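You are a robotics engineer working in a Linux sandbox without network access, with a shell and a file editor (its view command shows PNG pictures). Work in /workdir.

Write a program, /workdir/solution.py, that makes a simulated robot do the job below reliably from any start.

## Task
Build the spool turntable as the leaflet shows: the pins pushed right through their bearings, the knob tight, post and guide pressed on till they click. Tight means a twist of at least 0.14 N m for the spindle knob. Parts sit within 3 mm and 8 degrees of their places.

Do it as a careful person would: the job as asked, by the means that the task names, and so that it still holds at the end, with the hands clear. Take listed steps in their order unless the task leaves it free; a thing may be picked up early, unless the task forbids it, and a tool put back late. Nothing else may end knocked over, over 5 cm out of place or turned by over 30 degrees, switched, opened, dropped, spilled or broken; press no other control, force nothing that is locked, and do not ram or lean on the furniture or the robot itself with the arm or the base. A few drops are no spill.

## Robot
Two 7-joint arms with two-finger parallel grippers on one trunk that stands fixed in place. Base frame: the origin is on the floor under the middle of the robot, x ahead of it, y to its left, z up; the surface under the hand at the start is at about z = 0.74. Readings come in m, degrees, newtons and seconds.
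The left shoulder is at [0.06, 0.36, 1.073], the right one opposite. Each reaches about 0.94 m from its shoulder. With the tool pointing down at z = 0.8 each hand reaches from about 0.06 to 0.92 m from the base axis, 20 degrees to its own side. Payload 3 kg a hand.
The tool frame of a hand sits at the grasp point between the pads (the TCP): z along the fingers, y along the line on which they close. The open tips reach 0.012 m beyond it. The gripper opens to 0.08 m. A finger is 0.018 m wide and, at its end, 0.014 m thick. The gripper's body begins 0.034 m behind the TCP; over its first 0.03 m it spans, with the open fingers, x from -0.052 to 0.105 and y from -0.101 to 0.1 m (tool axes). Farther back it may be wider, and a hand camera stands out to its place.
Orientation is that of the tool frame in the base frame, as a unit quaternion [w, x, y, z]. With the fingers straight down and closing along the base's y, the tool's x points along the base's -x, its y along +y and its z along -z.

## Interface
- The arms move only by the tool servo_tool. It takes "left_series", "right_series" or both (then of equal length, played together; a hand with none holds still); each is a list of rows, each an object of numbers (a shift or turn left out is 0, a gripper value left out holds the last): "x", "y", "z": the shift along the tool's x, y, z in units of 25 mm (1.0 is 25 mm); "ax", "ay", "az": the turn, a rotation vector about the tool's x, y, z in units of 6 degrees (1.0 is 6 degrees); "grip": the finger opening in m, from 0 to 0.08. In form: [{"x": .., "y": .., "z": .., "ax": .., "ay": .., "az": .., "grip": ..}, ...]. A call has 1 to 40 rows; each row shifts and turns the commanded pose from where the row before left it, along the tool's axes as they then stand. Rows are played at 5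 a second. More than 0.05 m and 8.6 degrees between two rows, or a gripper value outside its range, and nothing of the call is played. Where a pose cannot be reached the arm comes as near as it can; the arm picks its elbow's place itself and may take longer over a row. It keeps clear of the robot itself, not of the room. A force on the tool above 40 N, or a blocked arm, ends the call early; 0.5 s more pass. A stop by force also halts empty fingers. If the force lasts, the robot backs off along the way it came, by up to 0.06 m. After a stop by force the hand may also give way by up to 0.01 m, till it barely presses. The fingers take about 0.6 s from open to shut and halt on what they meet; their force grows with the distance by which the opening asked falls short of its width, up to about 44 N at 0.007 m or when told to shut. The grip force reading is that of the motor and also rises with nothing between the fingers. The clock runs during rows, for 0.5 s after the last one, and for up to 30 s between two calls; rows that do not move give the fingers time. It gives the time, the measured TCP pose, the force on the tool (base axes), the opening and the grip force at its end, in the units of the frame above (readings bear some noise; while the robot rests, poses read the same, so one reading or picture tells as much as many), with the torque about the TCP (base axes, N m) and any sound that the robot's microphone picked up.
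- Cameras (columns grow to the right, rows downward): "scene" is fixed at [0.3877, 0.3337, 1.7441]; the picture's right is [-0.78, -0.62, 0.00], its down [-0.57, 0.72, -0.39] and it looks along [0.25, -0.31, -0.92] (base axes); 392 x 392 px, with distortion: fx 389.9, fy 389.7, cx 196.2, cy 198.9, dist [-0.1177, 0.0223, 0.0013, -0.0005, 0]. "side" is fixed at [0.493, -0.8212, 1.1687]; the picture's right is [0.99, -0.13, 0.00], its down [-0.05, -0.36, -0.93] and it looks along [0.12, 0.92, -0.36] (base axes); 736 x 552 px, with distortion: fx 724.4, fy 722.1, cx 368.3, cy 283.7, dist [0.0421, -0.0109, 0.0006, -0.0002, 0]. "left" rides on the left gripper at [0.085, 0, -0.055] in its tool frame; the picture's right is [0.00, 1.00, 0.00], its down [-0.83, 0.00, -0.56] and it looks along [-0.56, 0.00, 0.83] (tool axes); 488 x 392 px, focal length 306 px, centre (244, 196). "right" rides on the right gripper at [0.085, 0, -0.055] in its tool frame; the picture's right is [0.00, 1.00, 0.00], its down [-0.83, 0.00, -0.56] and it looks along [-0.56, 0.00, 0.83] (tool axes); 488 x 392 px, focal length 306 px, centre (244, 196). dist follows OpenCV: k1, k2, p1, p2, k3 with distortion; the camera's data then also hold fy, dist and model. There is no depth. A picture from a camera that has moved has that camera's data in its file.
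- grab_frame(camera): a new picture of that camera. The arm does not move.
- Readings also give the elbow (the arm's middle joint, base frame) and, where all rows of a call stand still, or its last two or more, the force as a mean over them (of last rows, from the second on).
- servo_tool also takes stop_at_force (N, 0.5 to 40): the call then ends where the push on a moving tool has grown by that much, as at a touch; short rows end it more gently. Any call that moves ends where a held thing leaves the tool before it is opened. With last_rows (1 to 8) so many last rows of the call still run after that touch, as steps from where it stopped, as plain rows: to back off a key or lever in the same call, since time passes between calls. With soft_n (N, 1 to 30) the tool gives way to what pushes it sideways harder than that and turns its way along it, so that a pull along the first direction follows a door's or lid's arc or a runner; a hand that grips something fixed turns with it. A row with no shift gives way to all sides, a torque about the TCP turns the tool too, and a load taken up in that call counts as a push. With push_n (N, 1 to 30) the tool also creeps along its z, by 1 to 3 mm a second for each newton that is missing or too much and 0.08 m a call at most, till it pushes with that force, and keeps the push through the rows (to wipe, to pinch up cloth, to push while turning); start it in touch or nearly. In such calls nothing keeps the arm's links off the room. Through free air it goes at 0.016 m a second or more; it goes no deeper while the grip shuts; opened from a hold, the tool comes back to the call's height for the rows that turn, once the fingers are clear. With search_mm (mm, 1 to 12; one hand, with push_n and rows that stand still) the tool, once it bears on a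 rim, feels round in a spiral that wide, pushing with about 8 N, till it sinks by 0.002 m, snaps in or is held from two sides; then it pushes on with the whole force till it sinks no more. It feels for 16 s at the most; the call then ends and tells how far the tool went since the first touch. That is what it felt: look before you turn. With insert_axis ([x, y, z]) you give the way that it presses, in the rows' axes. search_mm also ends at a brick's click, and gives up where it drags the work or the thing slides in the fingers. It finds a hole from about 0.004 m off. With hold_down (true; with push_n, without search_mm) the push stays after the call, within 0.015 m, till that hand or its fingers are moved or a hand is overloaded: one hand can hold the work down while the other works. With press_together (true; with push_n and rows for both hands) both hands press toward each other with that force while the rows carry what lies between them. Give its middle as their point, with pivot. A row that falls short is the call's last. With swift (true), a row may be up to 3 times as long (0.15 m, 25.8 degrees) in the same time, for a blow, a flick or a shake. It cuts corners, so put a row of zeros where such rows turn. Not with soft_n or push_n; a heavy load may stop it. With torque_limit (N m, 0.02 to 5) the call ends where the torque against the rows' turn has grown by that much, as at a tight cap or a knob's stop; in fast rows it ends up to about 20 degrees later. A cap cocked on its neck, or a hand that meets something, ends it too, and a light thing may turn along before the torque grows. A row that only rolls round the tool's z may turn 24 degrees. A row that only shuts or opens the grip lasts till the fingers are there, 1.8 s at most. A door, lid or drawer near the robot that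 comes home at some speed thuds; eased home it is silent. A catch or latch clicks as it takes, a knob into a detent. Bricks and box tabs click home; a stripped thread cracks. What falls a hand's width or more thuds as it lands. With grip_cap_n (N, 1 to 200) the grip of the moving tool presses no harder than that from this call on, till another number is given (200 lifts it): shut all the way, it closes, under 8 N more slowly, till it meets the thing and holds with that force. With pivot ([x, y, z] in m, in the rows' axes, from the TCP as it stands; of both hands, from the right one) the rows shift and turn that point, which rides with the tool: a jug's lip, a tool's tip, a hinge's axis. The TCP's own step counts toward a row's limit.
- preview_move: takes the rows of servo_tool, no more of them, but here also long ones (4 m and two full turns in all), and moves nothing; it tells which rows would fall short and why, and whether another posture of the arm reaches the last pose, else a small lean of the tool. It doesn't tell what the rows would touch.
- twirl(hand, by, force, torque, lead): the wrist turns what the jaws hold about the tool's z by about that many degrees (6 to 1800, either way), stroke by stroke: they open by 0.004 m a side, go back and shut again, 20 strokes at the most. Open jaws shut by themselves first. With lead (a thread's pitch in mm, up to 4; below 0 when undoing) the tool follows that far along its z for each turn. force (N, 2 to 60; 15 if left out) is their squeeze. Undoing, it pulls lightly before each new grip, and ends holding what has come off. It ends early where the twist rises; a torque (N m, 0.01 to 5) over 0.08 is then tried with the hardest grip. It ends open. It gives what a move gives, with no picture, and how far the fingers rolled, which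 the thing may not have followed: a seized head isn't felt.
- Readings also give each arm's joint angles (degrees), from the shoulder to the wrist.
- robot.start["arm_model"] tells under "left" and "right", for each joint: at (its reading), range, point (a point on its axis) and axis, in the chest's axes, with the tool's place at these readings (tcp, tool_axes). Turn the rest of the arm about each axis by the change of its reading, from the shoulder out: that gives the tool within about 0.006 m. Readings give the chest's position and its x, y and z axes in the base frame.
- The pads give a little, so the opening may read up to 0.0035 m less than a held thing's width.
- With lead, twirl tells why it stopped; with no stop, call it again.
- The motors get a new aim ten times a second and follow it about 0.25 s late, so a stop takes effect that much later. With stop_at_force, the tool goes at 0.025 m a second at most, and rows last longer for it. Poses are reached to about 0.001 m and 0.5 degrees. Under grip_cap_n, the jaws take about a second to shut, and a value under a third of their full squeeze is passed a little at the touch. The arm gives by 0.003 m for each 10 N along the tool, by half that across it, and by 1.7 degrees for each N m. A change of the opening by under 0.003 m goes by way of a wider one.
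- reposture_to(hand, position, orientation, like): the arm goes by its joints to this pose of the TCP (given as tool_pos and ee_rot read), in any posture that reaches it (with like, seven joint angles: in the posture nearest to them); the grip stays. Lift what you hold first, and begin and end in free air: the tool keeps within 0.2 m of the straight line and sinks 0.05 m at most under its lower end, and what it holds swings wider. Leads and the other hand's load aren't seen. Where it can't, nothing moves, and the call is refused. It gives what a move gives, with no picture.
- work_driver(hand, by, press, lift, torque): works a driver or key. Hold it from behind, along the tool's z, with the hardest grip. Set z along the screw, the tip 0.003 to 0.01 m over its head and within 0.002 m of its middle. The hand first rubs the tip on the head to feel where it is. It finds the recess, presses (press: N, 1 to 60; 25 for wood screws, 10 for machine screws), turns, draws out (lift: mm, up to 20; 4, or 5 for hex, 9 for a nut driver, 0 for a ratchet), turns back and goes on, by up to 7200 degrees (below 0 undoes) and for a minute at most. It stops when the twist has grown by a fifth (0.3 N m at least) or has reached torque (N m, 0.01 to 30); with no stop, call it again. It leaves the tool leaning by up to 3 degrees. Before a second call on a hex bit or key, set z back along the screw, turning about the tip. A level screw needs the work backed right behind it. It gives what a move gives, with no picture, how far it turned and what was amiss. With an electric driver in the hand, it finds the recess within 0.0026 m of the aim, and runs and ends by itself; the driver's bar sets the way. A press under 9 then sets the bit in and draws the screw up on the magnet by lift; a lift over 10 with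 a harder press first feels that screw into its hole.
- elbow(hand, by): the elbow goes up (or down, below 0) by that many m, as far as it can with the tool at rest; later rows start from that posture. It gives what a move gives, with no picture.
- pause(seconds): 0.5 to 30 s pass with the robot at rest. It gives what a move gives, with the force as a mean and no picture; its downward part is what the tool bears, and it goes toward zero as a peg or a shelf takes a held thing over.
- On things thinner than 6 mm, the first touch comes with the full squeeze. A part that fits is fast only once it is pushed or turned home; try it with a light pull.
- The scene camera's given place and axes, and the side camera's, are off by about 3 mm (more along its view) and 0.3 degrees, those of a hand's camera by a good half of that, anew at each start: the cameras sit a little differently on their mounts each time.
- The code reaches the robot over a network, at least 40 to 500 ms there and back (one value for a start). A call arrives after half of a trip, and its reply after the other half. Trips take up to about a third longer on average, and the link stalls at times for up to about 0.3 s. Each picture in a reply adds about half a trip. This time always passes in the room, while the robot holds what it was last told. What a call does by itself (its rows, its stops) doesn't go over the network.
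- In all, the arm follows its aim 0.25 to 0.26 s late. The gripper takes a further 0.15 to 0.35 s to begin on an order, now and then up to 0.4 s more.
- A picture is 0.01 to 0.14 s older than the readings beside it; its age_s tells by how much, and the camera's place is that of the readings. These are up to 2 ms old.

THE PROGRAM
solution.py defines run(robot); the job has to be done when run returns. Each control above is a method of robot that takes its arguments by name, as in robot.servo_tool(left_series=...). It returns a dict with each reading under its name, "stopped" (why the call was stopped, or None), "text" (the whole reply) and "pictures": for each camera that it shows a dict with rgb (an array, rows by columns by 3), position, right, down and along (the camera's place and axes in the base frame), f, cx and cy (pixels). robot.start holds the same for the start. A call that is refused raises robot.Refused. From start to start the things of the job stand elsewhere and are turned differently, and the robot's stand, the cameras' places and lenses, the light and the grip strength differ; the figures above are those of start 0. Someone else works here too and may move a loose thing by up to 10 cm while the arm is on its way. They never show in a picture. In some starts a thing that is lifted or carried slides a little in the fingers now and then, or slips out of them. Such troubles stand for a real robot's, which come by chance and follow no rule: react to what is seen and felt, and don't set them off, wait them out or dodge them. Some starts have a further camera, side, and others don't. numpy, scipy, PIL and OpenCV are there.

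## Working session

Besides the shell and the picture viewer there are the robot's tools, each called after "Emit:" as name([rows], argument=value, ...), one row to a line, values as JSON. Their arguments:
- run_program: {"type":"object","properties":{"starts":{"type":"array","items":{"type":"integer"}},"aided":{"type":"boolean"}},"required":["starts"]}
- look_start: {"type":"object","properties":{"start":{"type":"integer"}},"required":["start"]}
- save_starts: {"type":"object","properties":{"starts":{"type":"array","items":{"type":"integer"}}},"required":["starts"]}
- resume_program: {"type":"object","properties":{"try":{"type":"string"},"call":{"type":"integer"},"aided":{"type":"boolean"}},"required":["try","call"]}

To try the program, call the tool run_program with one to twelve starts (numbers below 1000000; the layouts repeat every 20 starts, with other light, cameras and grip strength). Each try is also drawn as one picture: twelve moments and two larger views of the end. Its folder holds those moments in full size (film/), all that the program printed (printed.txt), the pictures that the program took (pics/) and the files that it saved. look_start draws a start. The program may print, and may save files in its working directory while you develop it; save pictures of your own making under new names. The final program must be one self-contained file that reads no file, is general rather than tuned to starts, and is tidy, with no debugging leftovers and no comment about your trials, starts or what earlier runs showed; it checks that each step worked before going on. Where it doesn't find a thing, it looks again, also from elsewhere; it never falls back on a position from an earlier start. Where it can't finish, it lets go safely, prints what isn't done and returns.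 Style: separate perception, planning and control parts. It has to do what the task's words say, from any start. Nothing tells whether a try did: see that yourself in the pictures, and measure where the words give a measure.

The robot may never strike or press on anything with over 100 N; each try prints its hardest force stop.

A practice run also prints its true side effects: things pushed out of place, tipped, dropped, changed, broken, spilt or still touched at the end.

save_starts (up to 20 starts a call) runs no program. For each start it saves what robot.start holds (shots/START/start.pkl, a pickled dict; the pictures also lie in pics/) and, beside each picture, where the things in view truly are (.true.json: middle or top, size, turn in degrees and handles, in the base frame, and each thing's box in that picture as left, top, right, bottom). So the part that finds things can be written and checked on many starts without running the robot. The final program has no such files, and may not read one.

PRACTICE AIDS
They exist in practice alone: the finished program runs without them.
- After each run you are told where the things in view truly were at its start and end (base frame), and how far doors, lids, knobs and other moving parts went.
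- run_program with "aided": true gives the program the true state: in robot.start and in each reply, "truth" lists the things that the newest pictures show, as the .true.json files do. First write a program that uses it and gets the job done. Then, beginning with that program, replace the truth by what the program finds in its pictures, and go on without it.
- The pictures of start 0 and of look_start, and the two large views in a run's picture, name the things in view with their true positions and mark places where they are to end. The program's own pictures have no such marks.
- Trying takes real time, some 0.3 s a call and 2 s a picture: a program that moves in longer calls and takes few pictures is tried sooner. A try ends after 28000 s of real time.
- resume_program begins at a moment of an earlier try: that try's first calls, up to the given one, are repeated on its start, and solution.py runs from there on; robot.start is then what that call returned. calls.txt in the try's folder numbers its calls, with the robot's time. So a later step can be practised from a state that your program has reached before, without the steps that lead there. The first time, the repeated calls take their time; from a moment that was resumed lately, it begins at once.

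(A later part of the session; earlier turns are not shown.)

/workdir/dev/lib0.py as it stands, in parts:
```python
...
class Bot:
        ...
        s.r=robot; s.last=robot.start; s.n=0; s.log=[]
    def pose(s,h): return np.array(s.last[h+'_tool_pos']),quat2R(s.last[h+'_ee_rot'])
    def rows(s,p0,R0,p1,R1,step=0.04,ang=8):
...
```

View /workdir/v/a.png

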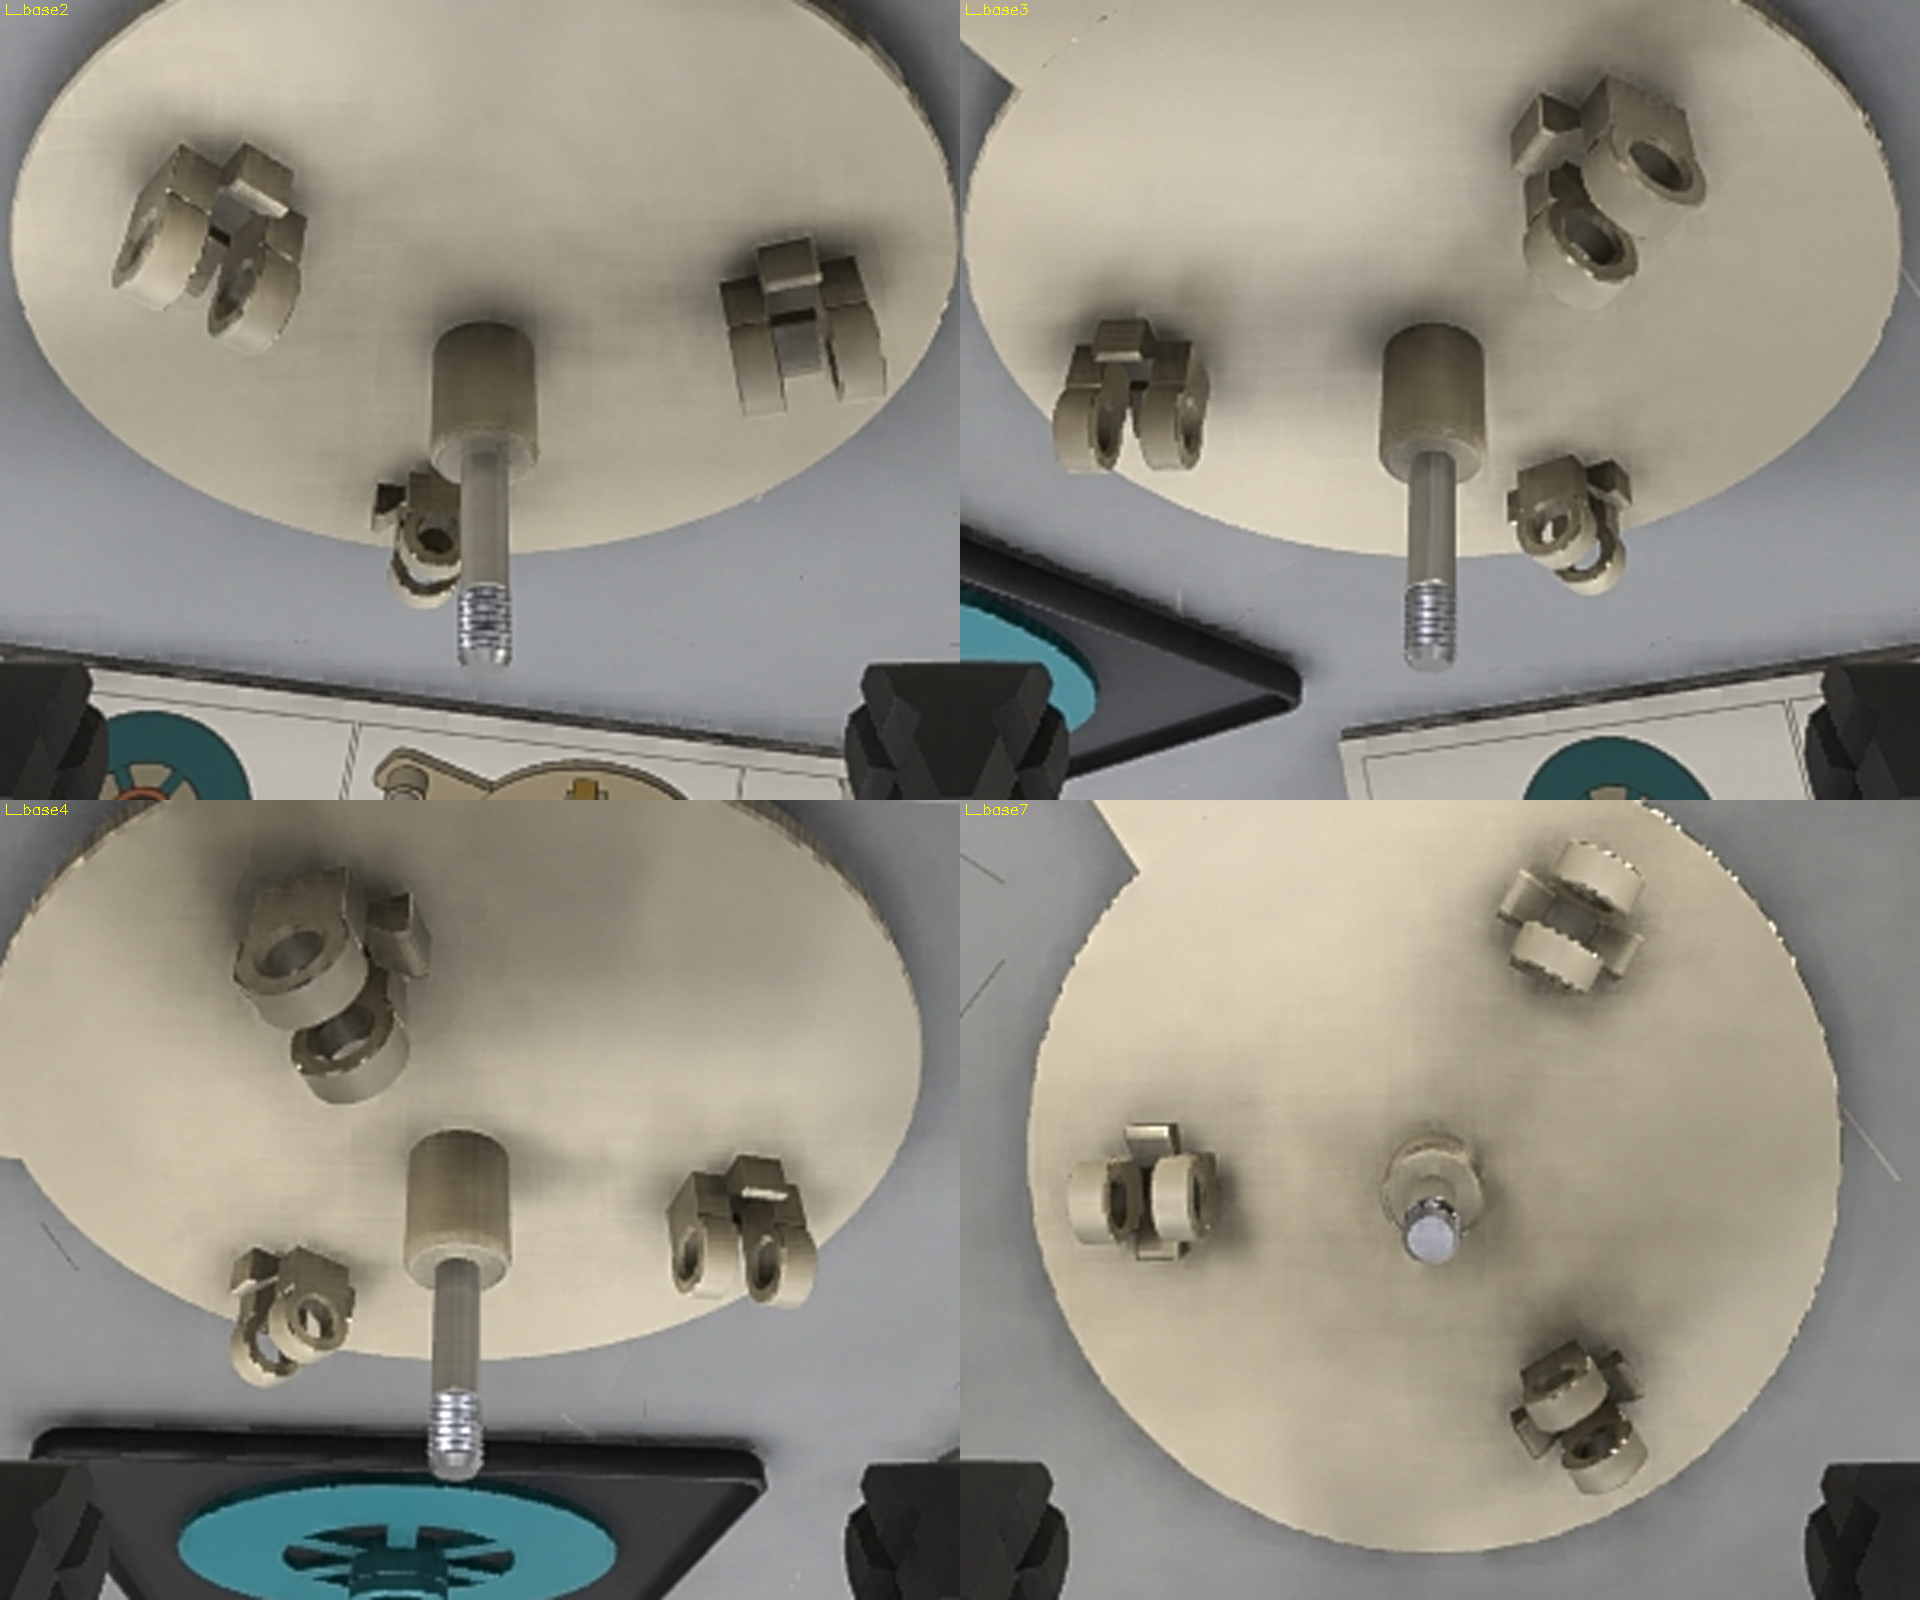

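View /workdir/v/b.png

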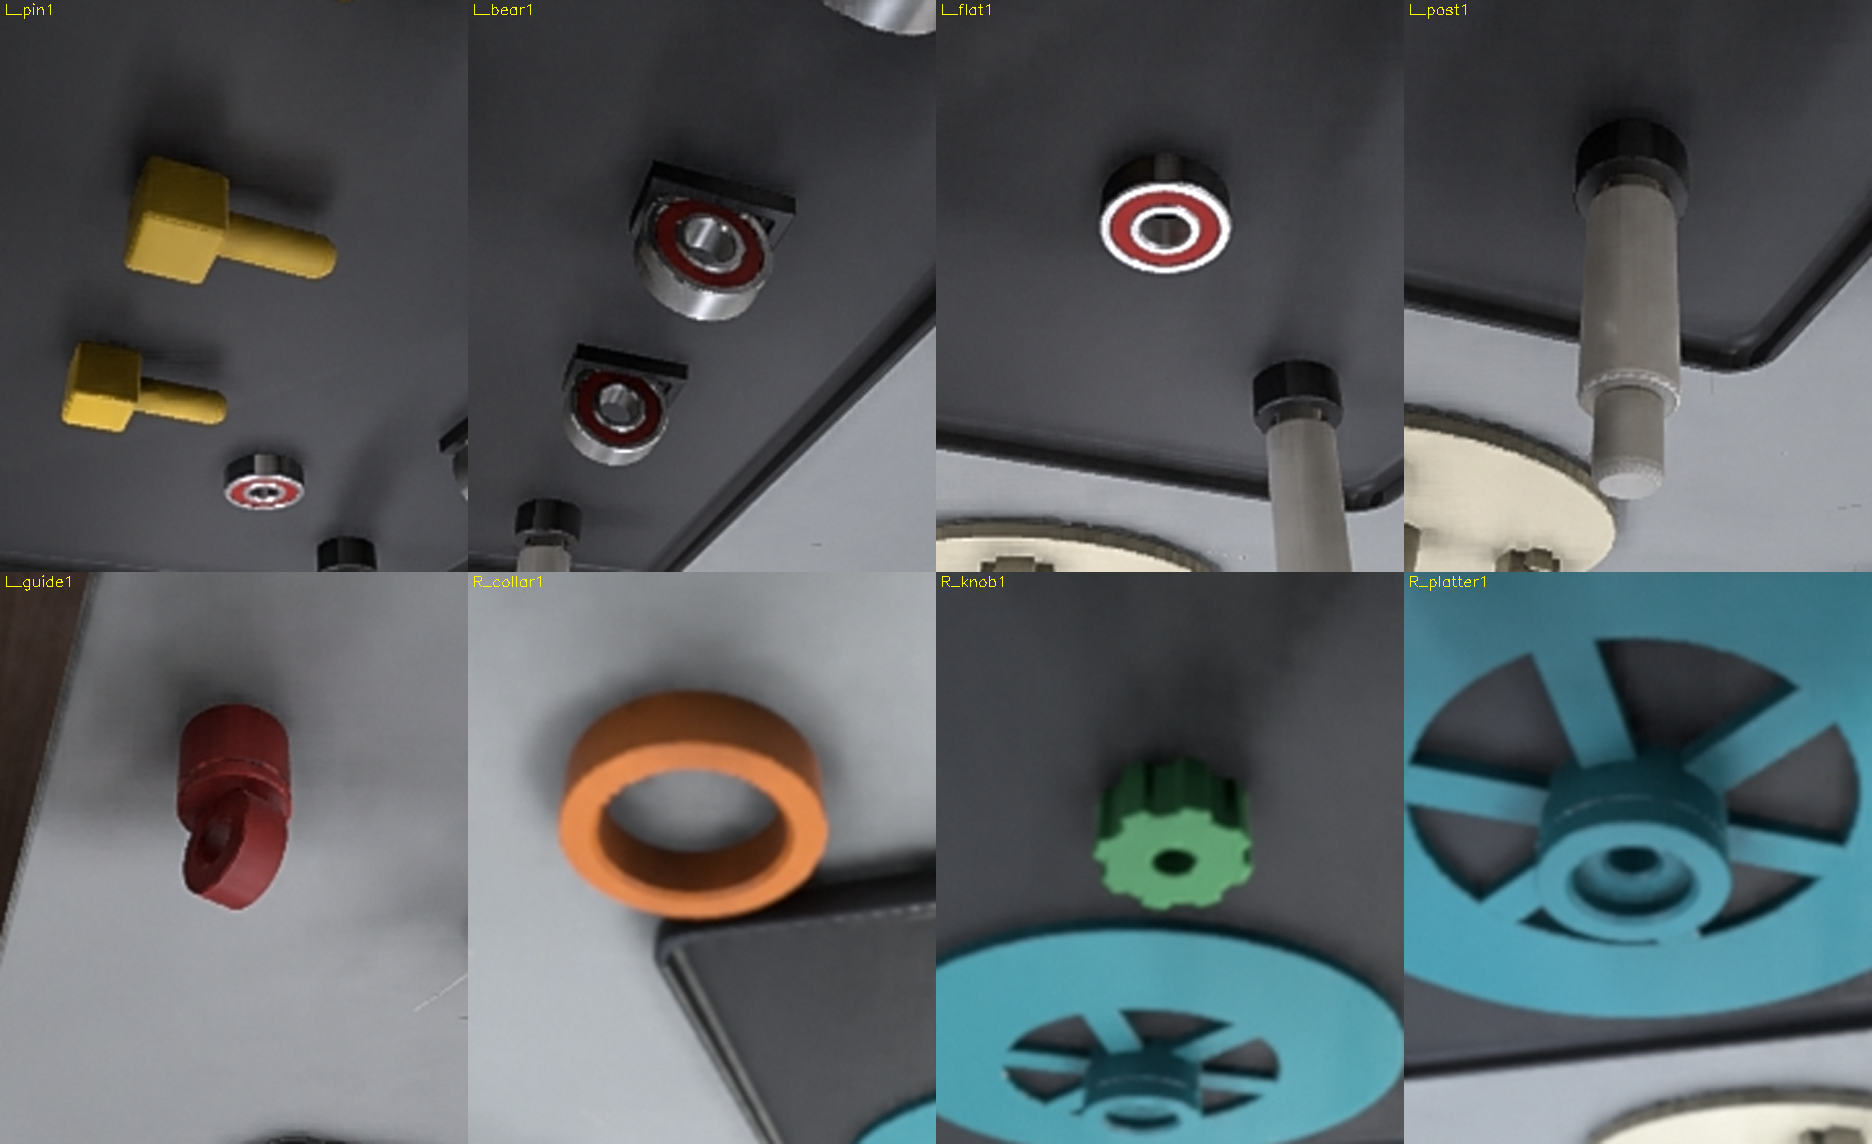

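```bash
mkdir -p /workdir/dev/src; cd /workdir/dev; cat > src/a_geometry.py <<'E'
import itertools
from dataclasses import dataclass, field

import cv2
import numpy as np
from scipy.spatial.transform import Rotation

MM = 0.001
X, Y, Z = np.eye(3)


# ======================================================================================
# Geometry
# ======================================================================================

def unit(v):
    return v / np.maximum(np.linalg.norm(v, axis=-1, keepdims=True), 1e-12)


def turn(axis, degrees):
    return Rotation.from_rotvec(np.radians(degrees) * np.asarray(axis, float)).as_matrix()


def rotvec(matrix):
    return Rotation.from_matrix(matrix).as_rotvec()


def heading(v):
    return float(np.degrees(np.arctan2(v[1], v[0])))


def wrap(degrees, period=360.0):
    return (degrees + period / 2) % period - period / 2


def angle_between(a, b):
    return float(np.degrees(np.arccos(np.clip(unit(a) @ unit(b), -1, 1))))


def swing(a, b):
    """The smallest rotation that takes direction a to direction b."""
    axis = np.cross(a, b)
    if np.linalg.norm(axis) < 1e-9:
        axis = np.cross(a, X if abs(unit(a)[0]) < 0.9 else Y)
    return turn(unit(axis), angle_between(a, b))


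class Pose:
    """A rigid placement: position p and rotation matrix R."""

    def __init__(self, p=(0, 0, 0), R=None):
        self.p = np.array(p, float)
        self.R = np.eye(3) if R is None else np.array(R, float)

    def __matmul__(self, other):
        return Pose(self.p + self.R @ other.p, self.R @ other.R)

    def __call__(self, points):
        return np.asarray(points, float) @ self.R.T + self.p

    def inv(self):
        return Pose(-self.R.T @ self.p, self.R.T)

    def shifted(self, offset):
        return Pose(self.p + offset, self.R)

    def nudged(self, step):
        """Shifted by step[:3] and turned in place by step[3:] (radians), in the outer axes."""
        return Pose(self.p + step[:3], Rotation.from_rotvec(step[3:]).as_matrix() @ self.R)

    def toward(self, other, share):
        return self.nudged(share * np.r_[other.p - self.p, rotvec(other.R @ self.R.T)])

    def gap(self, other):
        """Distance (m) and angle (degrees) to another pose."""
        return (float(np.linalg.norm(other.p - self.p)),
                float(np.degrees(np.linalg.norm(rotvec(self.R.T @ other.R)))))

    x = property(lambda self: self.R[:, 0])
    y = property(lambda self: self.R[:, 1])
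    z = property(lambda self: self.R[:, 2])


def slab(origin, direction, half):
    """Where rays enter and leave the layer from -half to half."""
    direction = np.where(np.abs(direction) < 1e-12, 1e-12, direction)
    a, b = (-half - origin) / direction, (half - origin) / direction
    return np.minimum(a, b), np.maximum(a, b)


def circle_span(origin, direction, radius):
    """Where rays enter and leave an endless cylinder about z (an empty span if they miss)."""
    a = np.maximum((direction[:, :2] ** 2).sum(1), 1e-15)
    b = (origin[:, :2] * direction[:, :2]).sum(1)
    disc = b * b - a * ((origin[:, :2] ** 2).sum(1) - radius ** 2)
    root = np.sqrt(np.maximum(disc, 0))
    return np.where(disc > 0, (-b - root) / a, 1.0), np.where(disc > 0, (-b + root) / a, -1.0)


SKIN = 0.15 * MM


def sample_count(length):
    return int(np.clip(2.07 * np.sqrt(length / MM) + 0.17 * length / MM, 3, 140))


def line_samples(a, b):
    n = sample_count(np.linalg.norm(b - a))
    share = (np.arange(n)[:, None] + 1.0) / (n + 1)
    return a + share * (b - a), np.tile(unit(b - a), (n, 1))


class Tube:
    """A cylinder, maybe bored, from low to high along an axis through a point (all in mm)."""

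    def __init__(self, radius, low, high, bore=0.0, at=(0, 0, 0), axis=Z, rims=(-1, 1)):
        self.radius, self.bore, self.half = radius * MM, bore * MM, (high - low) / 2 * MM
        self.pose = Pose((np.array(at, float) + axis * (low + high) / 2) * MM, swing(Z, axis))
        self.rims = rims

    def ring(self, radius, side, count):
        a = (np.arange(count) + 0.5) * 2 * np.pi / count
        points = np.c_[radius * np.cos(a), radius * np.sin(a), np.full(count, side * self.half)]
        return points, np.c_[-np.sin(a), np.cos(a), np.zeros(count)]

    def edges(self, eye):
        found = [self.ring(r, side, sample_count(2 * np.pi * r) + 8)
                 for r in (self.radius, self.bore) if r for side in self.rims]
        reach = np.hypot(eye[0], eye[1])
        if self.half > 1.1 * MM and reach > self.radius:
            for side in (-1, 1):
                a = np.arctan2(eye[1], eye[0]) + side * np.arccos(self.radius / reach)
                flank = self.radius * np.array([np.cos(a), np.sin(a), 0])
                found.append(line_samples(flank - self.half * Z, flank + self.half * Z))
        return found

    def blocks(self, origin, direction, grow):
        near, far = slab(origin[:, 2], direction[:, 2], max(self.half + grow, 1e-6))
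        a, b = circle_span(origin, direction, self.radius + grow)
        near, far = np.maximum(np.maximum(near, a), 0), np.minimum(np.minimum(far, b), 1)
        hit = near < far
        if self.bore > max(grow, 0):
            a, b = circle_span(origin, direction, self.bore - grow)
            hit &= ~((a <= near) & (far <= b))
        return hit

    def hull(self):
        return np.vstack([self.ring(self.radius, side, 20)[0] for side in (-1, 1)])


class Box:
    """A block between the given bounds (mm)."""

    def __init__(self, xs, ys, zs):
        bounds = np.sort(np.array([xs, ys, zs], float)) * MM
        self.half = (bounds[:, 1] - bounds[:, 0]) / 2
        self.pose = Pose(bounds.mean(1))

    def edges(self, eye):
        return [line_samples(a, b) for a, b in itertools.combinations(self.hull(), 2)
                if np.count_nonzero(a != b) == 1]

    def blocks(self, origin, direction, grow):
        near, far = slab(origin, direction, self.half + grow)
        return np.maximum(near.max(1), 0) < np.minimum(far.min(1), 1)

    def hull(self):
        return np.array(list(itertools.product((-1, 1), repeat=3))) * self.half


def placed(solids, pose):
    """The same solids, moved as a group."""
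    for solid in solids:
        solid.pose = pose @ solid.pose
    return solids


class Shape:
    """A rigid body made of tubes and boxes."""

    def __init__(self, solids):
        self.solids = solids
        self.hulls = [s.pose(s.hull()) for s in solids]
        self.points = np.vstack(self.hulls)

    def edges(self, eye):
        """Points and tangents along all edges and outlines for an eye, in the body's frame."""
        points, tangents = [], []
        for solid in self.solids:
            for p, t in solid.edges(solid.pose.inv()(eye)):
                points.append(solid.pose(p))
                tangents.append(t @ solid.pose.R.T)
        return np.vstack(points), np.vstack(tangents)

    def hides(self, points, eye, grow=-SKIN):
        hidden = np.zeros(len(points), bool)
        for solid in self.solids:
            back = solid.pose.inv()
            local = back(points)
            hidden |= solid.blocks(local, back(eye) - local, grow)
        return hidden
E
cat > meas.py <<'E'
import sys,pickle,glob,json
exec(open('/workdir/dev/src/a_geometry.py').read())
np.set_printoptions(suppress=True,linewidth=200,precision=2)
_a=np.array([-0.085,0,0.125]);_a=_a/np.linalg.norm(_a)
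MOUNT=Pose([0.085,0,-0.055],np.array([Y,np.cross(_a,Y),_a]).T)
def quat2R(q): return Rotation.from_quat([q[1],q[2],q[3],q[0]]).as_matrix()
class V:
    def __init__(s,f,src='cam'):
        d=pickle.load(open(f,'rb'));p=d['pic'];r=d['read'];s.name=f;s.truth=d['truth'];s.rgb=p['rgb']
        s.img=cv2.GaussianBlur(p['rgb'].astype(np.float32),(0,0),0.6)
        s.h=min(['left','right'],key=lambda h:np.linalg.norm(np.array(p['position'])-r[h+'_tool_pos']))
        s.read=Pose(r[s.h+'_tool_pos'],quat2R(r[s.h+'_ee_rot'])); s.width=r[s.h+'_width']
        s.tool=Pose(p['position'],Rotation.from_matrix(np.array([p['right'],p['down'],p['along']]).T).as_matrix())@MOUNT.inv()
        if src=='tcp': s.tool=s.read
def proj(cam,f,P):
    q=cam.inv()(P); return q[:,:2]/q[:,2:]*f+[243.5,195.5]
def search(img,uv,n,rng):
    k=np.arange(-rng-1.5,rng+1.51,0.5); t=np.c_[-n[:,1],n[:,0]]
    pr=0
    for o in (-0.8,0,0.8):
        g=(uv[:,None]+k[None,:,None]*n[:,None]+o*t[:,None]).astype(np.float32)
        pr=pr+cv2.remap(img,g[...,0],g[...,1],cv2.INTER_CUBIC)/3
    gr=np.linalg.norm(pr[:,2:]-pr[:,:-2],axis=2); k=k[1:-1]
    pk=(gr[:,1:-1]>=gr[:,2:])&(gr[:,1:-1]>gr[:,:-2]); kk=k[1:-1]
    sc=pk*np.sqrt(gr[:,1:-1])*np.exp(-0.5*(kk/(0.7*rng))**2)
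    i=sc.argmax(1); r=np.arange(len(i)); a,b,c=gr[r,i],gr[r,i+1],gr[r,i+2]
    return kk[i]+0.25*(a-c)/np.minimum(a-2*b+c,-1e-6), b*(sc.max(1)>0)
def fingers(w):
    w=w/MM/2
    return Shape([b for s in (-1,1) for b in (Box((-9,9),(s*w,s*(w+14)),(-9,12)),Box((-11,11),(s*(w+7),s*(w+30)),(-40,-6)))])
def bundle(P,free,items,rngs=(8,5,3,2,2,1.5,1.5),prior={},show=True):
    """items: (view, fn(P)->(shape,pose,cam,f), keys)"""
    idx={k:i for i,k in enumerate(free)}; P0=dict(P)
    for rng in rngs:
        H=np.zeros((len(free),)*2);g=np.zeros(len(free));res=[]
        Js=[]
        for v,fn,keys in items:
            sh,pose,cam,f=fn(P); eye=pose.inv()(cam.p); p,t=sh.edges(eye); W=pose(p); uv=proj(cam,f,W)
            ok=~sh.hides(p,eye)&(uv>6).all(1)&(uv<[482,386]).all(1)
            if not getattr(fn,'finger',0): ok&=~fingers(v.width).hides(v.tool.inv()(W),v.tool.inv()(cam.p),0.002)
            if ok.sum()<5: continue
            tt=unit(proj(cam,f,pose(p+1e-4*t))-uv)[ok]; n=np.c_[-tt[:,1],tt[:,0]]
            d,s=search(v.img,uv[ok],n,rng)
            J=np.zeros((ok.sum(),len(free)))
            for k in keys:
                if k not in idx: continue
                for e in (0.002,-0.002):
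                    Q=dict(P);Q[k]+=e; sh2,po2,cam2,f2=fn(Q)
                    p2=p if sh2 is sh else sh2.edges(eye)[0]
                    if len(p2)==len(p): break
                else: continue
                J[:,idx[k]]=((proj(cam2,f2,po2(p2[ok]))-uv[ok])*n).sum(1)/e
            Js.append((J,np.where(s>0,d,0),np.clip((s-2)/15,0,1)))
        J=np.vstack([j[0] for j in Js]);d=np.concatenate([j[1] for j in Js]);w0=np.concatenate([j[2] for j in Js])
        x=np.zeros(len(free)); pw=np.array([(0.5/prior.get(k,prior.get(k.split('.')[-1],5)))**2 for k in free]); off=np.array([P0[k]-P[k] for k in free])
        for it in range(8):
            w=w0/(1+((d-J@x)/(0.25*rng))**2)
            H=J.T@(J*w[:,None])+np.diag(pw); x=np.linalg.solve(H,J.T@(w*d)+pw*off)
        for k in free:P[k]+=x[idx[k]]
    if show: print('med res',np.median(np.abs(d-J@x)[w0>0.5]).round(3),[round(float(np.median(np.abs(j[1][j[2]>0.5]))),2) for j in Js])
    return P
def mount(P,c): return MOUNT.nudged(np.r_[[P[c+k]*MM for k in ('.x','.y','.z')],np.radians([P[c+k] for k in ('.rx','.ry','.rz')])])
CK=['.x','.y','.z','.rx','.ry','.rz','.f']
def overlay(v,sh,pose,cam,f,size=600,pad=8,centre=None):
    eye=pose.inv()(cam.p);p,t=sh.edges(eye);uv=proj(cam,f,pose(p[~sh.hides(p,eye)]))
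    c=(uv.min(0)+uv.max(0))/2;s=size/((uv.max(0)-uv.min(0)).max()+2*pad)
    if centre is not None: c=proj(cam,f,pose([centre[0]]))[0]; s=centre[1]
    M=np.array([[s,0,size/2-s*c[0]],[0,s,size/2-s*c[1]]]); im=cv2.warpAffine(v.rgb[:,:,::-1].copy(),M,(size,size),flags=cv2.INTER_CUBIC)
    for q in uv*s+M[:,2]: cv2.circle(im,tuple(int(round(a*8)) for a in q),8,(0,255,0),-1,cv2.LINE_AA,3)
    return im
def tile(ims,n,f):
    while len(ims)%n: ims.append(ims[0]*0)
    cv2.imwrite(f,np.vstack([np.hstack(ims[i:i+n]) for i in range(0,len(ims),n)]))
E
cat > m_base.py <<'E'
from meas import *
from functools import lru_cache
D=dict(R=76,th=4,aw=14,al=140,sx=125,sr=11.5,sb=5.5,sh=17,br=8.5,bh=27,pr=3.9,ph=64,fr=53,gap=4,ct=7,cr=8,cz=18,cb=4.5,cw=7.5,kh=12,ki=11,ko=14,kw=4)
@lru_cache(200)
def shape(vals):
    d=type('d',(),dict(zip(D,vals)))
    S=[Tube(d.R,0,d.th),Box((70,d.al),(-d.aw,d.aw),(0,d.th)),Tube(d.sr,d.th,d.sh,d.sb,at=(d.sx,0,0)),Tube(d.br,d.th,d.bh),Tube(d.pr,d.bh,d.ph)]
    for a in (60,180,300):
        F=[]
        for s in (-1,1):
            lo,hi=sorted((d.fr+s*d.gap,d.fr+s*(d.gap+d.ct)))
            F+=[Tube(d.cr,lo,hi,d.cb,at=(0,0,d.cz),axis=X),Box((lo,hi),(-d.cw,d.cw),(d.th,d.cz-5)),Box((d.fr-d.kw,d.fr+d.kw),(s*d.ki,s*d.ko),(d.th,d.kh))]
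        S+=placed(F,Pose(R=turn(Z,a)))
    return Shape(S)
src=sys.argv[1]
P=dict(D);items=[];cams=[];poses=[]
for r in ['004_start3','004_start5','004_start8','004_start9']:
    vs=[V(f,src) for f in sorted(glob.glob(f'/workdir/runs/{r}/L_base*.pkl'))]
    t=[t for t in vs[0].truth if t['name']=='turntable base'][0]; B=np.array(t['centre'])-turn(Z,t['yaw'])@[0.032,0,0]
    c=r[-1]+'left'; P.update({c+k:0. for k in CK}); pk=[r+k for k in ('bx','by','bz','byaw')]; P.update(zip(pk,[B[0]*1000,B[1]*1000,740,t['yaw']])); print(r,B,t['yaw'])
    cams+=[c+k for k in CK];poses+=pk
    for v in vs:
        def fn(P,v=v,c=c,pk=pk): return shape(tuple(P[k] for k in D)),Pose([P[k]*MM for k in pk[:3]],turn(Z,P[pk[3]])),v.tool@mount(P,c),306+P[c+'.f']
        items.append((v,fn,list(D)+pk+[c+k for k in CK]))
pr=dict(rx=.3,ry=.3,rz=.3,f=2)
bundle(P,[k for k in cams if k[-2:] in ('.x','.y','.z')],items,(10,8,5),pr)
bundle(P,cams+poses+list(D),items,(5,4,3,2,2,1.5,1.5),pr)
print({k:round(float(P[k]),2) for k in D}); print(np.array([P[k] for k in cams]).reshape(-1,7)); print(np.array([P[k] for k in poses]).reshape(-1,4))
pickle.dump(P,open(f'P_{src}.pkl','wb'))
tile([overlay(v,*fn(P)) for v,fn,k in (items[10],items[15],items[20])]+[overlay(v,*fn(P),centre=(turn(Z,a)@[.053,0,.015],7)) for (v,fn,k),a in ((items[10],60),(items[11],300),(items[12],300))],3,'/workdir/v/a.png')
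E
export OMP_NUM_THREADS=1; (python3 m_base.py tcp > /tmp/tcp.txt &) ; time python3 m_base.py cam; sleep 5; cat /tmp/tcp.txt
```

```text
004_start3 [ 0.51 -0.    0.77] 30.0
004_start5 [0.64 0.01 0.77] 168.0
004_start8 [0.46 0.07 0.77] 92.0
004_start9 [0.58 0.09 0.77] -90.0
med res 1.641 [1.86, 1.59, 1.68, 1.92, 1.7, 1.98, 1.92, 1.99, 1.55, 1.05, 1.25, 1.56, 1.71, 1.67, 1.8, 1.55, 1.59, 1.65, 1.79, 1.56, 1.76, 1.09, 1.28, 1.5, 1.43, 1.87, 1.78, 1.87, 1.85, 1.88, 1.94, 1.92]
med res 0.387 [0.99, 0.83, 0.64, 0.59, 0.99, 0.95, 0.84, 0.95, 0.27, 0.46, 0.32, 0.34, 0.3, 0.63, 0.29, 0.32, 0.44, 0.29, 0.27, 0.35, 0.32, 0.39, 0.3, 0.27, 0.31, 0.33, 0.59, 0.43, 0.33, 0.27, 0.32, 0.32]
{'R': 78.83, 'th': 0.16, 'aw': 16.01, 'al': 139.44, 'sx': 123.59, 'sr': 10.93, 'sb': 5.0, 'sh': 13.19, 'br': 8.97, 'bh': 22.87, 'pr': 3.73, 'ph': 58.32, 'fr': 52.71, 'gap': 4.15, 'ct': 6.34, 'cr': 7.44, 'cz': 14.49, 'cb': 4.98, 'cw': 6.43, 'kh': 7.9, 'ki': 12.67, 'ko': 12.67, 'kw': 4.05}
[[ 4.14  0.4  -5.18 -0.11  0.51  1.17 12.14]
 [-0.85  0.66 -1.76  0.08  0.    0.07 -3.74]
 [ 1.88 -0.99 -1.86  0.09 -0.13  0.09 -3.31]
 [ 0.71 -0.33 -0.48  0.02  0.2  -0.16 -2.41]]
[[509.19  -4.22 743.    28.63]
 [638.38  13.64 747.64 167.62]
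 [459.47  74.23 747.62  91.81]
 [577.98  89.27 747.59 -90.05]]
004_start3 [ 0.51 -0.    0.77] 30.0
004_start5 [0.64 0.01 0.77] 168.0
004_start8 [0.46 0.07 0.77] 92.0
004_start9 [0.58 0.09 0.77] -90.0
med res 1.615 [1.51, 1.52, 1.74, 1.42, 1.78, 2.06, 1.51, 1.77, 1.53, 1.27, 1.48, 1.52, 1.75, 1.59, 1.31, 1.78, 1.78, 1.79, 1.95, 1.63, 1.8, 0.98, 1.44, 1.55, 1.3, 1.85, 1.72, 1.86, 2.07, 1.81, 1.76, 1.82]
med res 0.475 [0.8, 0.98, 1.03, 0.77, 0.84, 0.95, 0.78, 0.85, 0.36, 0.33, 0.68, 0.41, 0.32, 0.68, 0.3, 0.61, 0.48, 0.35, 0.37, 0.38, 0.42, 0.42, 0.29, 0.31, 0.37, 0.53, 0.98, 0.38, 0.36, 0.68, 0.34, 0.71]
{'R': 79.03, 'th': 0.2, 'aw': 16.03, 'al': 139.86, 'sx': 123.9, 'sr': 11.01, 'sb': 5.11, 'sh': 13.17, 'br': 8.97, 'bh': 22.85, 'pr': 3.72, 'ph': 58.35, 'fr': 52.87, 'gap': 4.18, 'ct': 6.31, 'cr': 7.47, 'cz': 14.46, 'cb': 4.99, 'cw': 6.52, 'kh': 7.93, 'ki': 12.73, 'ko': 12.74, 'kw': 4.08}
[[ 1.05  2.36 -2.04 -0.12  0.84  2.05  5.46]
 [-0.29  0.29 -1.18  0.03 -0.15 -0.18 -4.  ]
 [ 1.86 -0.9  -1.75  0.05 -0.05  0.04 -3.81]
 [ 1.07 -0.79  0.66 -0.09  0.11 -0.19 -2.87]]
[[507.85  -4.58 743.5   27.28]
 [638.24  15.03 747.57 167.93]
 [459.27  75.02 747.38  91.81]
 [578.01  89.9  746.86 -89.91]]
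real	0m39.662s
user	0m38.922s
sys	0m0.361s
```

View /workdir/v/a.png

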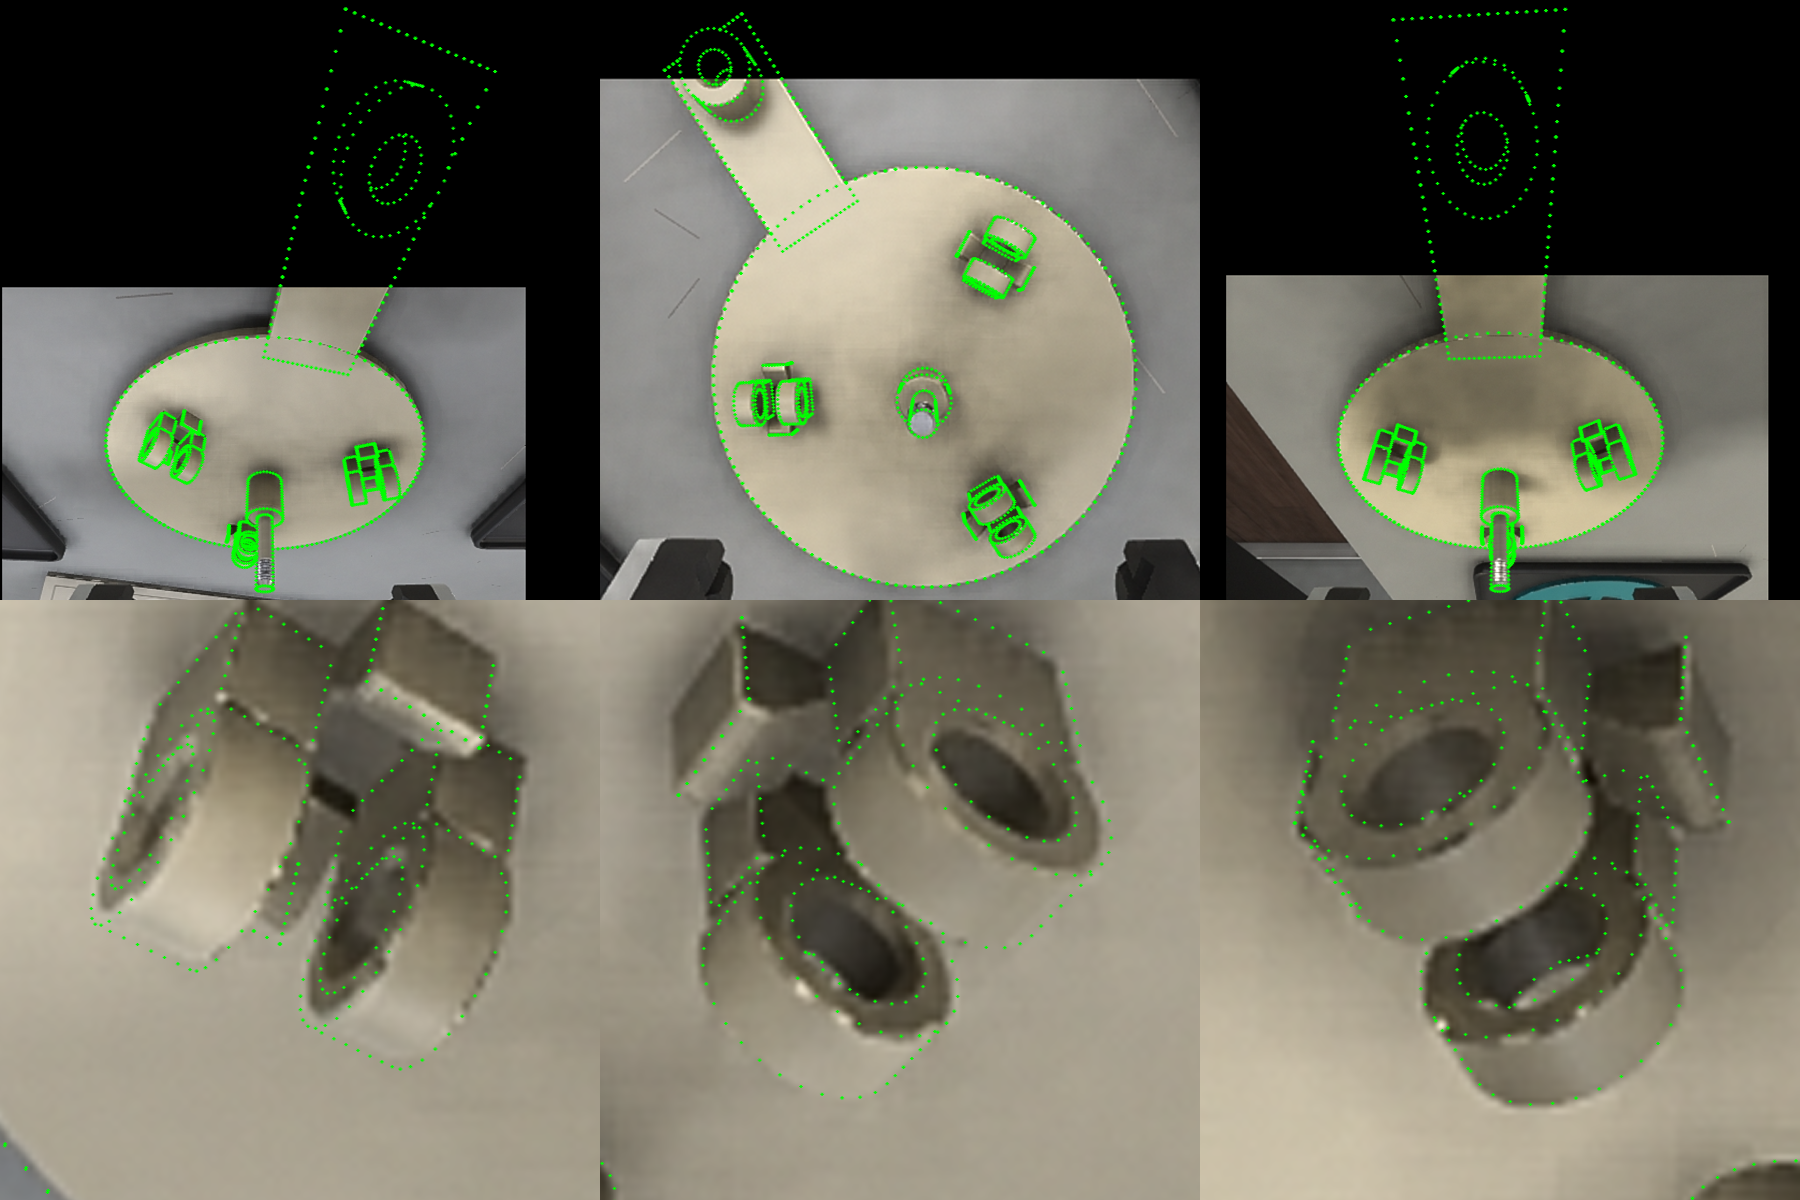

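```bash
cd /workdir/dev; python3 - <<'E'
s=open('m_base.py').read()
s=s.replace(s[s.index('D=dict'):s.index('@lru')],"D=dict(R=79.7,aw=16,al=140,sx=125,sr=11,sb=5.,sh=19,br=9,bh=29,pr=3.8,ph=65,fr=53,gap=4.1,ct=6.4,cr=7.5,cz=20.5,cb=4.5,cb2=4.5,cw=6.5,kh=14,ko=12.7,kw=4)\n")
s=s.replace("d=type('d',(),dict(zip(D,vals)))","d=type('d',(),dict(zip(D,vals),th=6,ki=10))").replace("Tube(d.R,0,d.th)","Tube(d.R,0,d.th,rims=(1,))").replace("(0,d.th)),Tube(d.sr","(5.9,d.th)),Tube(d.sr").replace("hi,d.cb,","hi,d.cb if s>0 else d.cb2,")
s=s.replace("    cams+=","    if r[-1]=='3': P[c+'.x']=4.5;P[c+'.z']=2\n    cams+=")
s=s.replace("f=2)","f=float(sys.argv[2]))").replace("(10,8,5)","(8,5,4)").replace("precision=2","precision=3")
open('m_base.py','w').write(s)
E
export OMP_NUM_THREADS=1; (python3 m_base.py cam2 3 > /tmp/tcp.txt &) ; time python3 m_base.py cam 0.001|tail -11; sleep 5; tail -11 /tmp/tcp.txt
```

```text
med res 1.22 [1.94, 1.3, 1.22, 1.66, 1.22, 1.41, 1.3, 1.28, 1.53, 1.41, 1.05, 1.17, 1.23, 1.45, 1.45, 1.44, 1.1, 1.21, 1.35, 0.99, 0.55, 0.86, 1.0, 1.01, 1.5, 1.35, 1.42, 1.33, 1.42, 1.36, 1.39, 1.56]
med res 0.372 [0.31, 0.31, 0.42, 0.41, 0.34, 0.38, 0.36, 0.37, 0.32, 0.46, 0.37, 0.34, 0.33, 0.61, 0.31, 0.4, 0.46, 0.3, 0.31, 0.35, 0.37, 0.44, 0.31, 0.34, 0.36, 0.35, 0.59, 0.43, 0.35, 0.32, 0.35, 0.39]
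{'R': 77.59, 'aw': 15.78, 'al': 137.52, 'sx': 121.57, 'sr': 10.82, 'sb': 4.92, 'sh': 18.99, 'br': 8.79, 'bh': 28.52, 'pr': 3.72, 'ph': 62.26, 'fr': 51.87, 'gap': 4.09, 'ct': 6.24, 'cr': 7.31, 'cz': 20.19, 'cb': 4.89, 'cb2': 4.85, 'cw': 6.3, 'kh': 13.66, 'ko': 12.39, 'kw': 3.97}
[[ 0.42 -0.64  6.15 -0.07  0.11  0.42  0.  ]
 [-1.28  0.73 -1.01  0.09 -0.03  0.09 -0.  ]
 [ 1.42 -1.11 -0.78  0.09 -0.21  0.04 -0.  ]
 [-0.1  -0.39  0.78  0.03  0.15 -0.22 -0.  ]]
[[509.5   -3.99 741.51  29.42]
 [638.43  13.64 741.83 167.63]
 [459.44  74.18 741.76  91.84]
 [578.01  89.3  741.82 -90.  ]]
med res 1.22 [1.94, 1.3, 1.22, 1.66, 1.22, 1.41, 1.3, 1.28, 1.53, 1.41, 1.05, 1.17, 1.23, 1.45, 1.45, 1.44, 1.1, 1.21, 1.35, 0.99, 0.55, 0.86, 1.0, 1.01, 1.5, 1.35, 1.42, 1.33, 1.42, 1.36, 1.39, 1.56]
med res 0.369 [0.31, 0.3, 0.41, 0.42, 0.34, 0.38, 0.36, 0.38, 0.32, 0.46, 0.36, 0.34, 0.31, 0.61, 0.33, 0.39, 0.45, 0.31, 0.31, 0.33, 0.34, 0.42, 0.3, 0.34, 0.36, 0.35, 0.57, 0.44, 0.33, 0.31, 0.35, 0.39]
{'R': 78.03, 'aw': 15.87, 'al': 138.19, 'sx': 122.29, 'sr': 10.88, 'sb': 4.95, 'sh': 19.02, 'br': 8.85, 'bh': 28.62, 'pr': 3.75, 'ph': 62.47, 'fr': 52.16, 'gap': 4.11, 'ct': 6.27, 'cr': 7.35, 'cz': 20.24, 'cb': 4.92, 'cb2': 4.88, 'cw': 6.35, 'kh': 13.64, 'ko': 12.48, 'kw': 3.99}
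[[ 0.89 -0.62  5.52 -0.07  0.11  0.44 -0.38]
 [-1.46  0.7  -0.93  0.09 -0.    0.08 -2.29]
 [ 1.28 -1.08 -0.79  0.08 -0.18  0.07 -2.12]
 [-0.02 -0.37  0.64  0.04  0.16 -0.22 -1.59]]
[[509.5   -3.98 741.49  29.41]
 [638.43  13.65 741.89 167.63]
 [459.45  74.19 741.82  91.82]
 [578.    89.29 741.85 -90.  ]]
real	0m38.218s
user	0m37.621s
sys	0m0.271s
```

```bash
cd /workdir/dev; python3 - <<'E'
s=open('m_base.py').read()
s=s[:s.index('pr=dict')]
s+='''
P=pickle.load(open('P_cam2.pkl','rb'))
it2=[];ks=[]
for j,(v,fn,keys) in enumerate(items):
    pk=[f'v{j}'+k for k in CK[:6]]; P.update({k:0. for k in pk}); ks+=pk
    def f2(P,fn=fn,pk=pk):
        sh,po,cam,f=fn(P); return sh,po.nudged(np.r_[[P[k]*MM for k in pk[:3]],np.radians([P[k] for k in pk[3:]])]),cam,f
    it2.append((v,f2,keys+pk))
P['R']=78
fs=[k for k in cams if k.endswith('.f')]
bundle(P,ks+fs+list(D)[1:],it2,(2,1.5,1.5,1.5,1.0),dict(f=5))
print({k:round(float(P[k]),2) for k in list(D)+fs})
A=np.array([P[k] for k in ks]).reshape(-1,6)
print(np.c_[A,[np.r_[(v.read.p-v.tool.p)/MM,np.degrees(rotvec(v.read.R@v.tool.R.T))] for v,_,_ in items]])
pickle.dump(P,open('P_free.pkl','wb'))
tile([overlay(v,*fn(P),centre=(turn(Z,a)@[.053,0,.015],7)) for (v,fn,k),a in ((it2[10],60),(it2[11],300),(it2[12],300),(it2[18],60),(it2[19],60),(it2[28],180))],3,'/workdir/v/a.png')
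'''
open('m_base2.py','w').write(s)
E
export OMP_NUM_THREADS=1; python3 m_base2.py cam | tail -34
```

```text
med res 0.287 [0.29, 0.26, 0.32, 0.3, 0.29, 0.26, 0.3, 0.31, 0.27, 0.32, 0.3, 0.25, 0.25, 0.23, 0.24, 0.35, 0.33, 0.28, 0.25, 0.26, 0.29, 0.31, 0.28, 0.3, 0.29, 0.28, 0.35, 0.34, 0.3, 0.23, 0.3, 0.36]
{'R': 78.0, 'aw': 15.86, 'al': 138.0, 'sx': 122.07, 'sr': 10.87, 'sb': 5.05, 'sh': 19.2, 'br': 8.88, 'bh': 28.89, 'pr': 3.76, 'ph': 61.71, 'fr': 52.13, 'gap': 4.1, 'ct': 6.27, 'cr': 7.36, 'cz': 20.22, 'cb': 4.92, 'cb2': 4.89, 'cw': 6.35, 'kh': 13.58, 'ko': 12.49, 'kw': 3.98, '3left.f': -2.64, '5left.f': -3.63, '8left.f': -4.2, '9left.f': -2.62}
[[-0.41 -0.56  1.21  0.07 -0.04 -0.01 -0.82 -0.03  0.21 -0.    0.05  0.09]
 [-0.86  0.01  1.13  0.   -0.11  0.06 -0.89 -0.27  0.31 -0.03 -0.03 -0.06]
 [-0.83  0.15  0.5   0.01 -0.06  0.06 -0.92 -0.21  0.48 -0.04 -0.08 -0.  ]
 [-0.53  0.49  0.92 -0.13 -0.08  0.16 -1.96 -1.04  0.25 -0.02 -0.09 -0.24]
 [ 0.02  1.07  0.91 -0.09  0.   -0.1  -1.52 -0.04  0.02 -0.01 -0.04 -0.02]
 [-0.15  0.83  1.13 -0.08  0.08 -0.03 -0.88  0.22  0.26 -0.02 -0.01  0.01]
 [ 0.7   0.65  1.4  -0.07  0.15  0.06 -1.29 -0.42  0.12  0.01  0.05 -0.15]
 [-0.08  0.03  1.26 -0.05 -0.02  0.04 -1.4  -0.06  0.18  0.04 -0.08  0.08]
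 [-0.23 -0.36  0.7  -0.1   0.04  0.1  -0.16  1.34  0.67 -0.06 -0.15  0.12]
 [-0.4  -0.22  0.3  -0.11  0.05  0.06 -0.24  1.67  0.63 -0.03 -0.07 -0.1 ]
 [-0.66  0.1   0.53  0.02  0.07  0.05 -0.45  1.43 -0.39 -0.05  0.03  0.07]
 [-0.24  0.37  0.6  -0.02 -0.04 -0.   -0.78  1.24  0.23 -0.04 -0.06  0.12]
 [ 0.07  0.85  0.52  0.13 -0.03 -0.06 -0.35  1.51  0.84  0.02 -0.02  0.04]
 [-0.56  0.42  0.46  0.09  0.08 -0.09  0.62  1.9   0.81 -0.   -0.08  0.09]
 [ 0.5   0.47  1.42  0.21 -0.09 -0.08 -0.35  1.38 -0.01  0.08  0.01 -0.13]
 [-0.01  0.09  0.8  -0.23  0.06 -0.02 -0.51  0.78  0.25  0.02  0.08  0.18]
 [-0.64 -0.35  1.23  0.17 -0.03  0.16 -0.04  0.71 -0.01 -0.05 -0.02 -0.03]
 [-0.67 -0.07  1.09  0.08 -0.13  0.08  0.14  0.73  0.06 -0.1  -0.02 -0.17]
 [-0.76 -0.01  0.69  0.05 -0.08  0.09 -0.44  0.61  0.22 -0.17 -0.05 -0.05]
 [-0.56  0.37  0.66 -0.14  0.01 -0.04 -0.71  1.11  0.01 -0.07 -0.   -0.08]
 [ 0.02  1.07  0.73  0.01  0.04 -0.03 -0.38  0.69  0.43 -0.03 -0.03 -0.11]
 [ 0.12  0.87  0.96 -0.    0.05  0.01 -0.54  0.99  0.11 -0.09  0.04 -0.06]
 [ 0.5   0.68  1.26 -0.03  0.13 -0.08 -0.38  1.12  0.37 -0.05  0.03 -0.05]
 [-0.11  0.04  1.12 -0.05 -0.18  0.02 -0.33  0.68  0.36 -0.13 -0.06  0.04]
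 [-0.24 -0.29  0.56  0.14  0.06  0.03 -0.09  0.82  0.59 -0.09  0.03  0.25]
 [-0.38  0.14  0.72  0.06  0.08 -0.11 -0.21  0.51 -0.05 -0.04 -0.02  0.17]
 [-0.31 -0.35  0.37  0.05 -0.03 -0.11  0.59  0.61  0.29 -0.03 -0.1   0.07]
 [-0.33  0.49  0.2   0.01  0.12 -0.11  0.    0.99  0.34 -0.18  0.02 -0.01]
 [-0.02  0.37  0.5  -0.05  0.11  0.05 -0.03  1.06  0.34 -0.12 -0.08  0.01]
 [-0.08  0.25  0.45  0.04  0.1   0.03  0.35  1.54  0.2  -0.06  0.04  0.15]
 [ 0.22  0.4   1.07  0.12  0.06  0.12  0.06  0.93  0.24 -0.08 -0.03 -0.09]
 [-0.03  0.18  0.71  0.05  0.04  0.03  0.87  0.42  0.5  -0.06 -0.04  0.15]]
```

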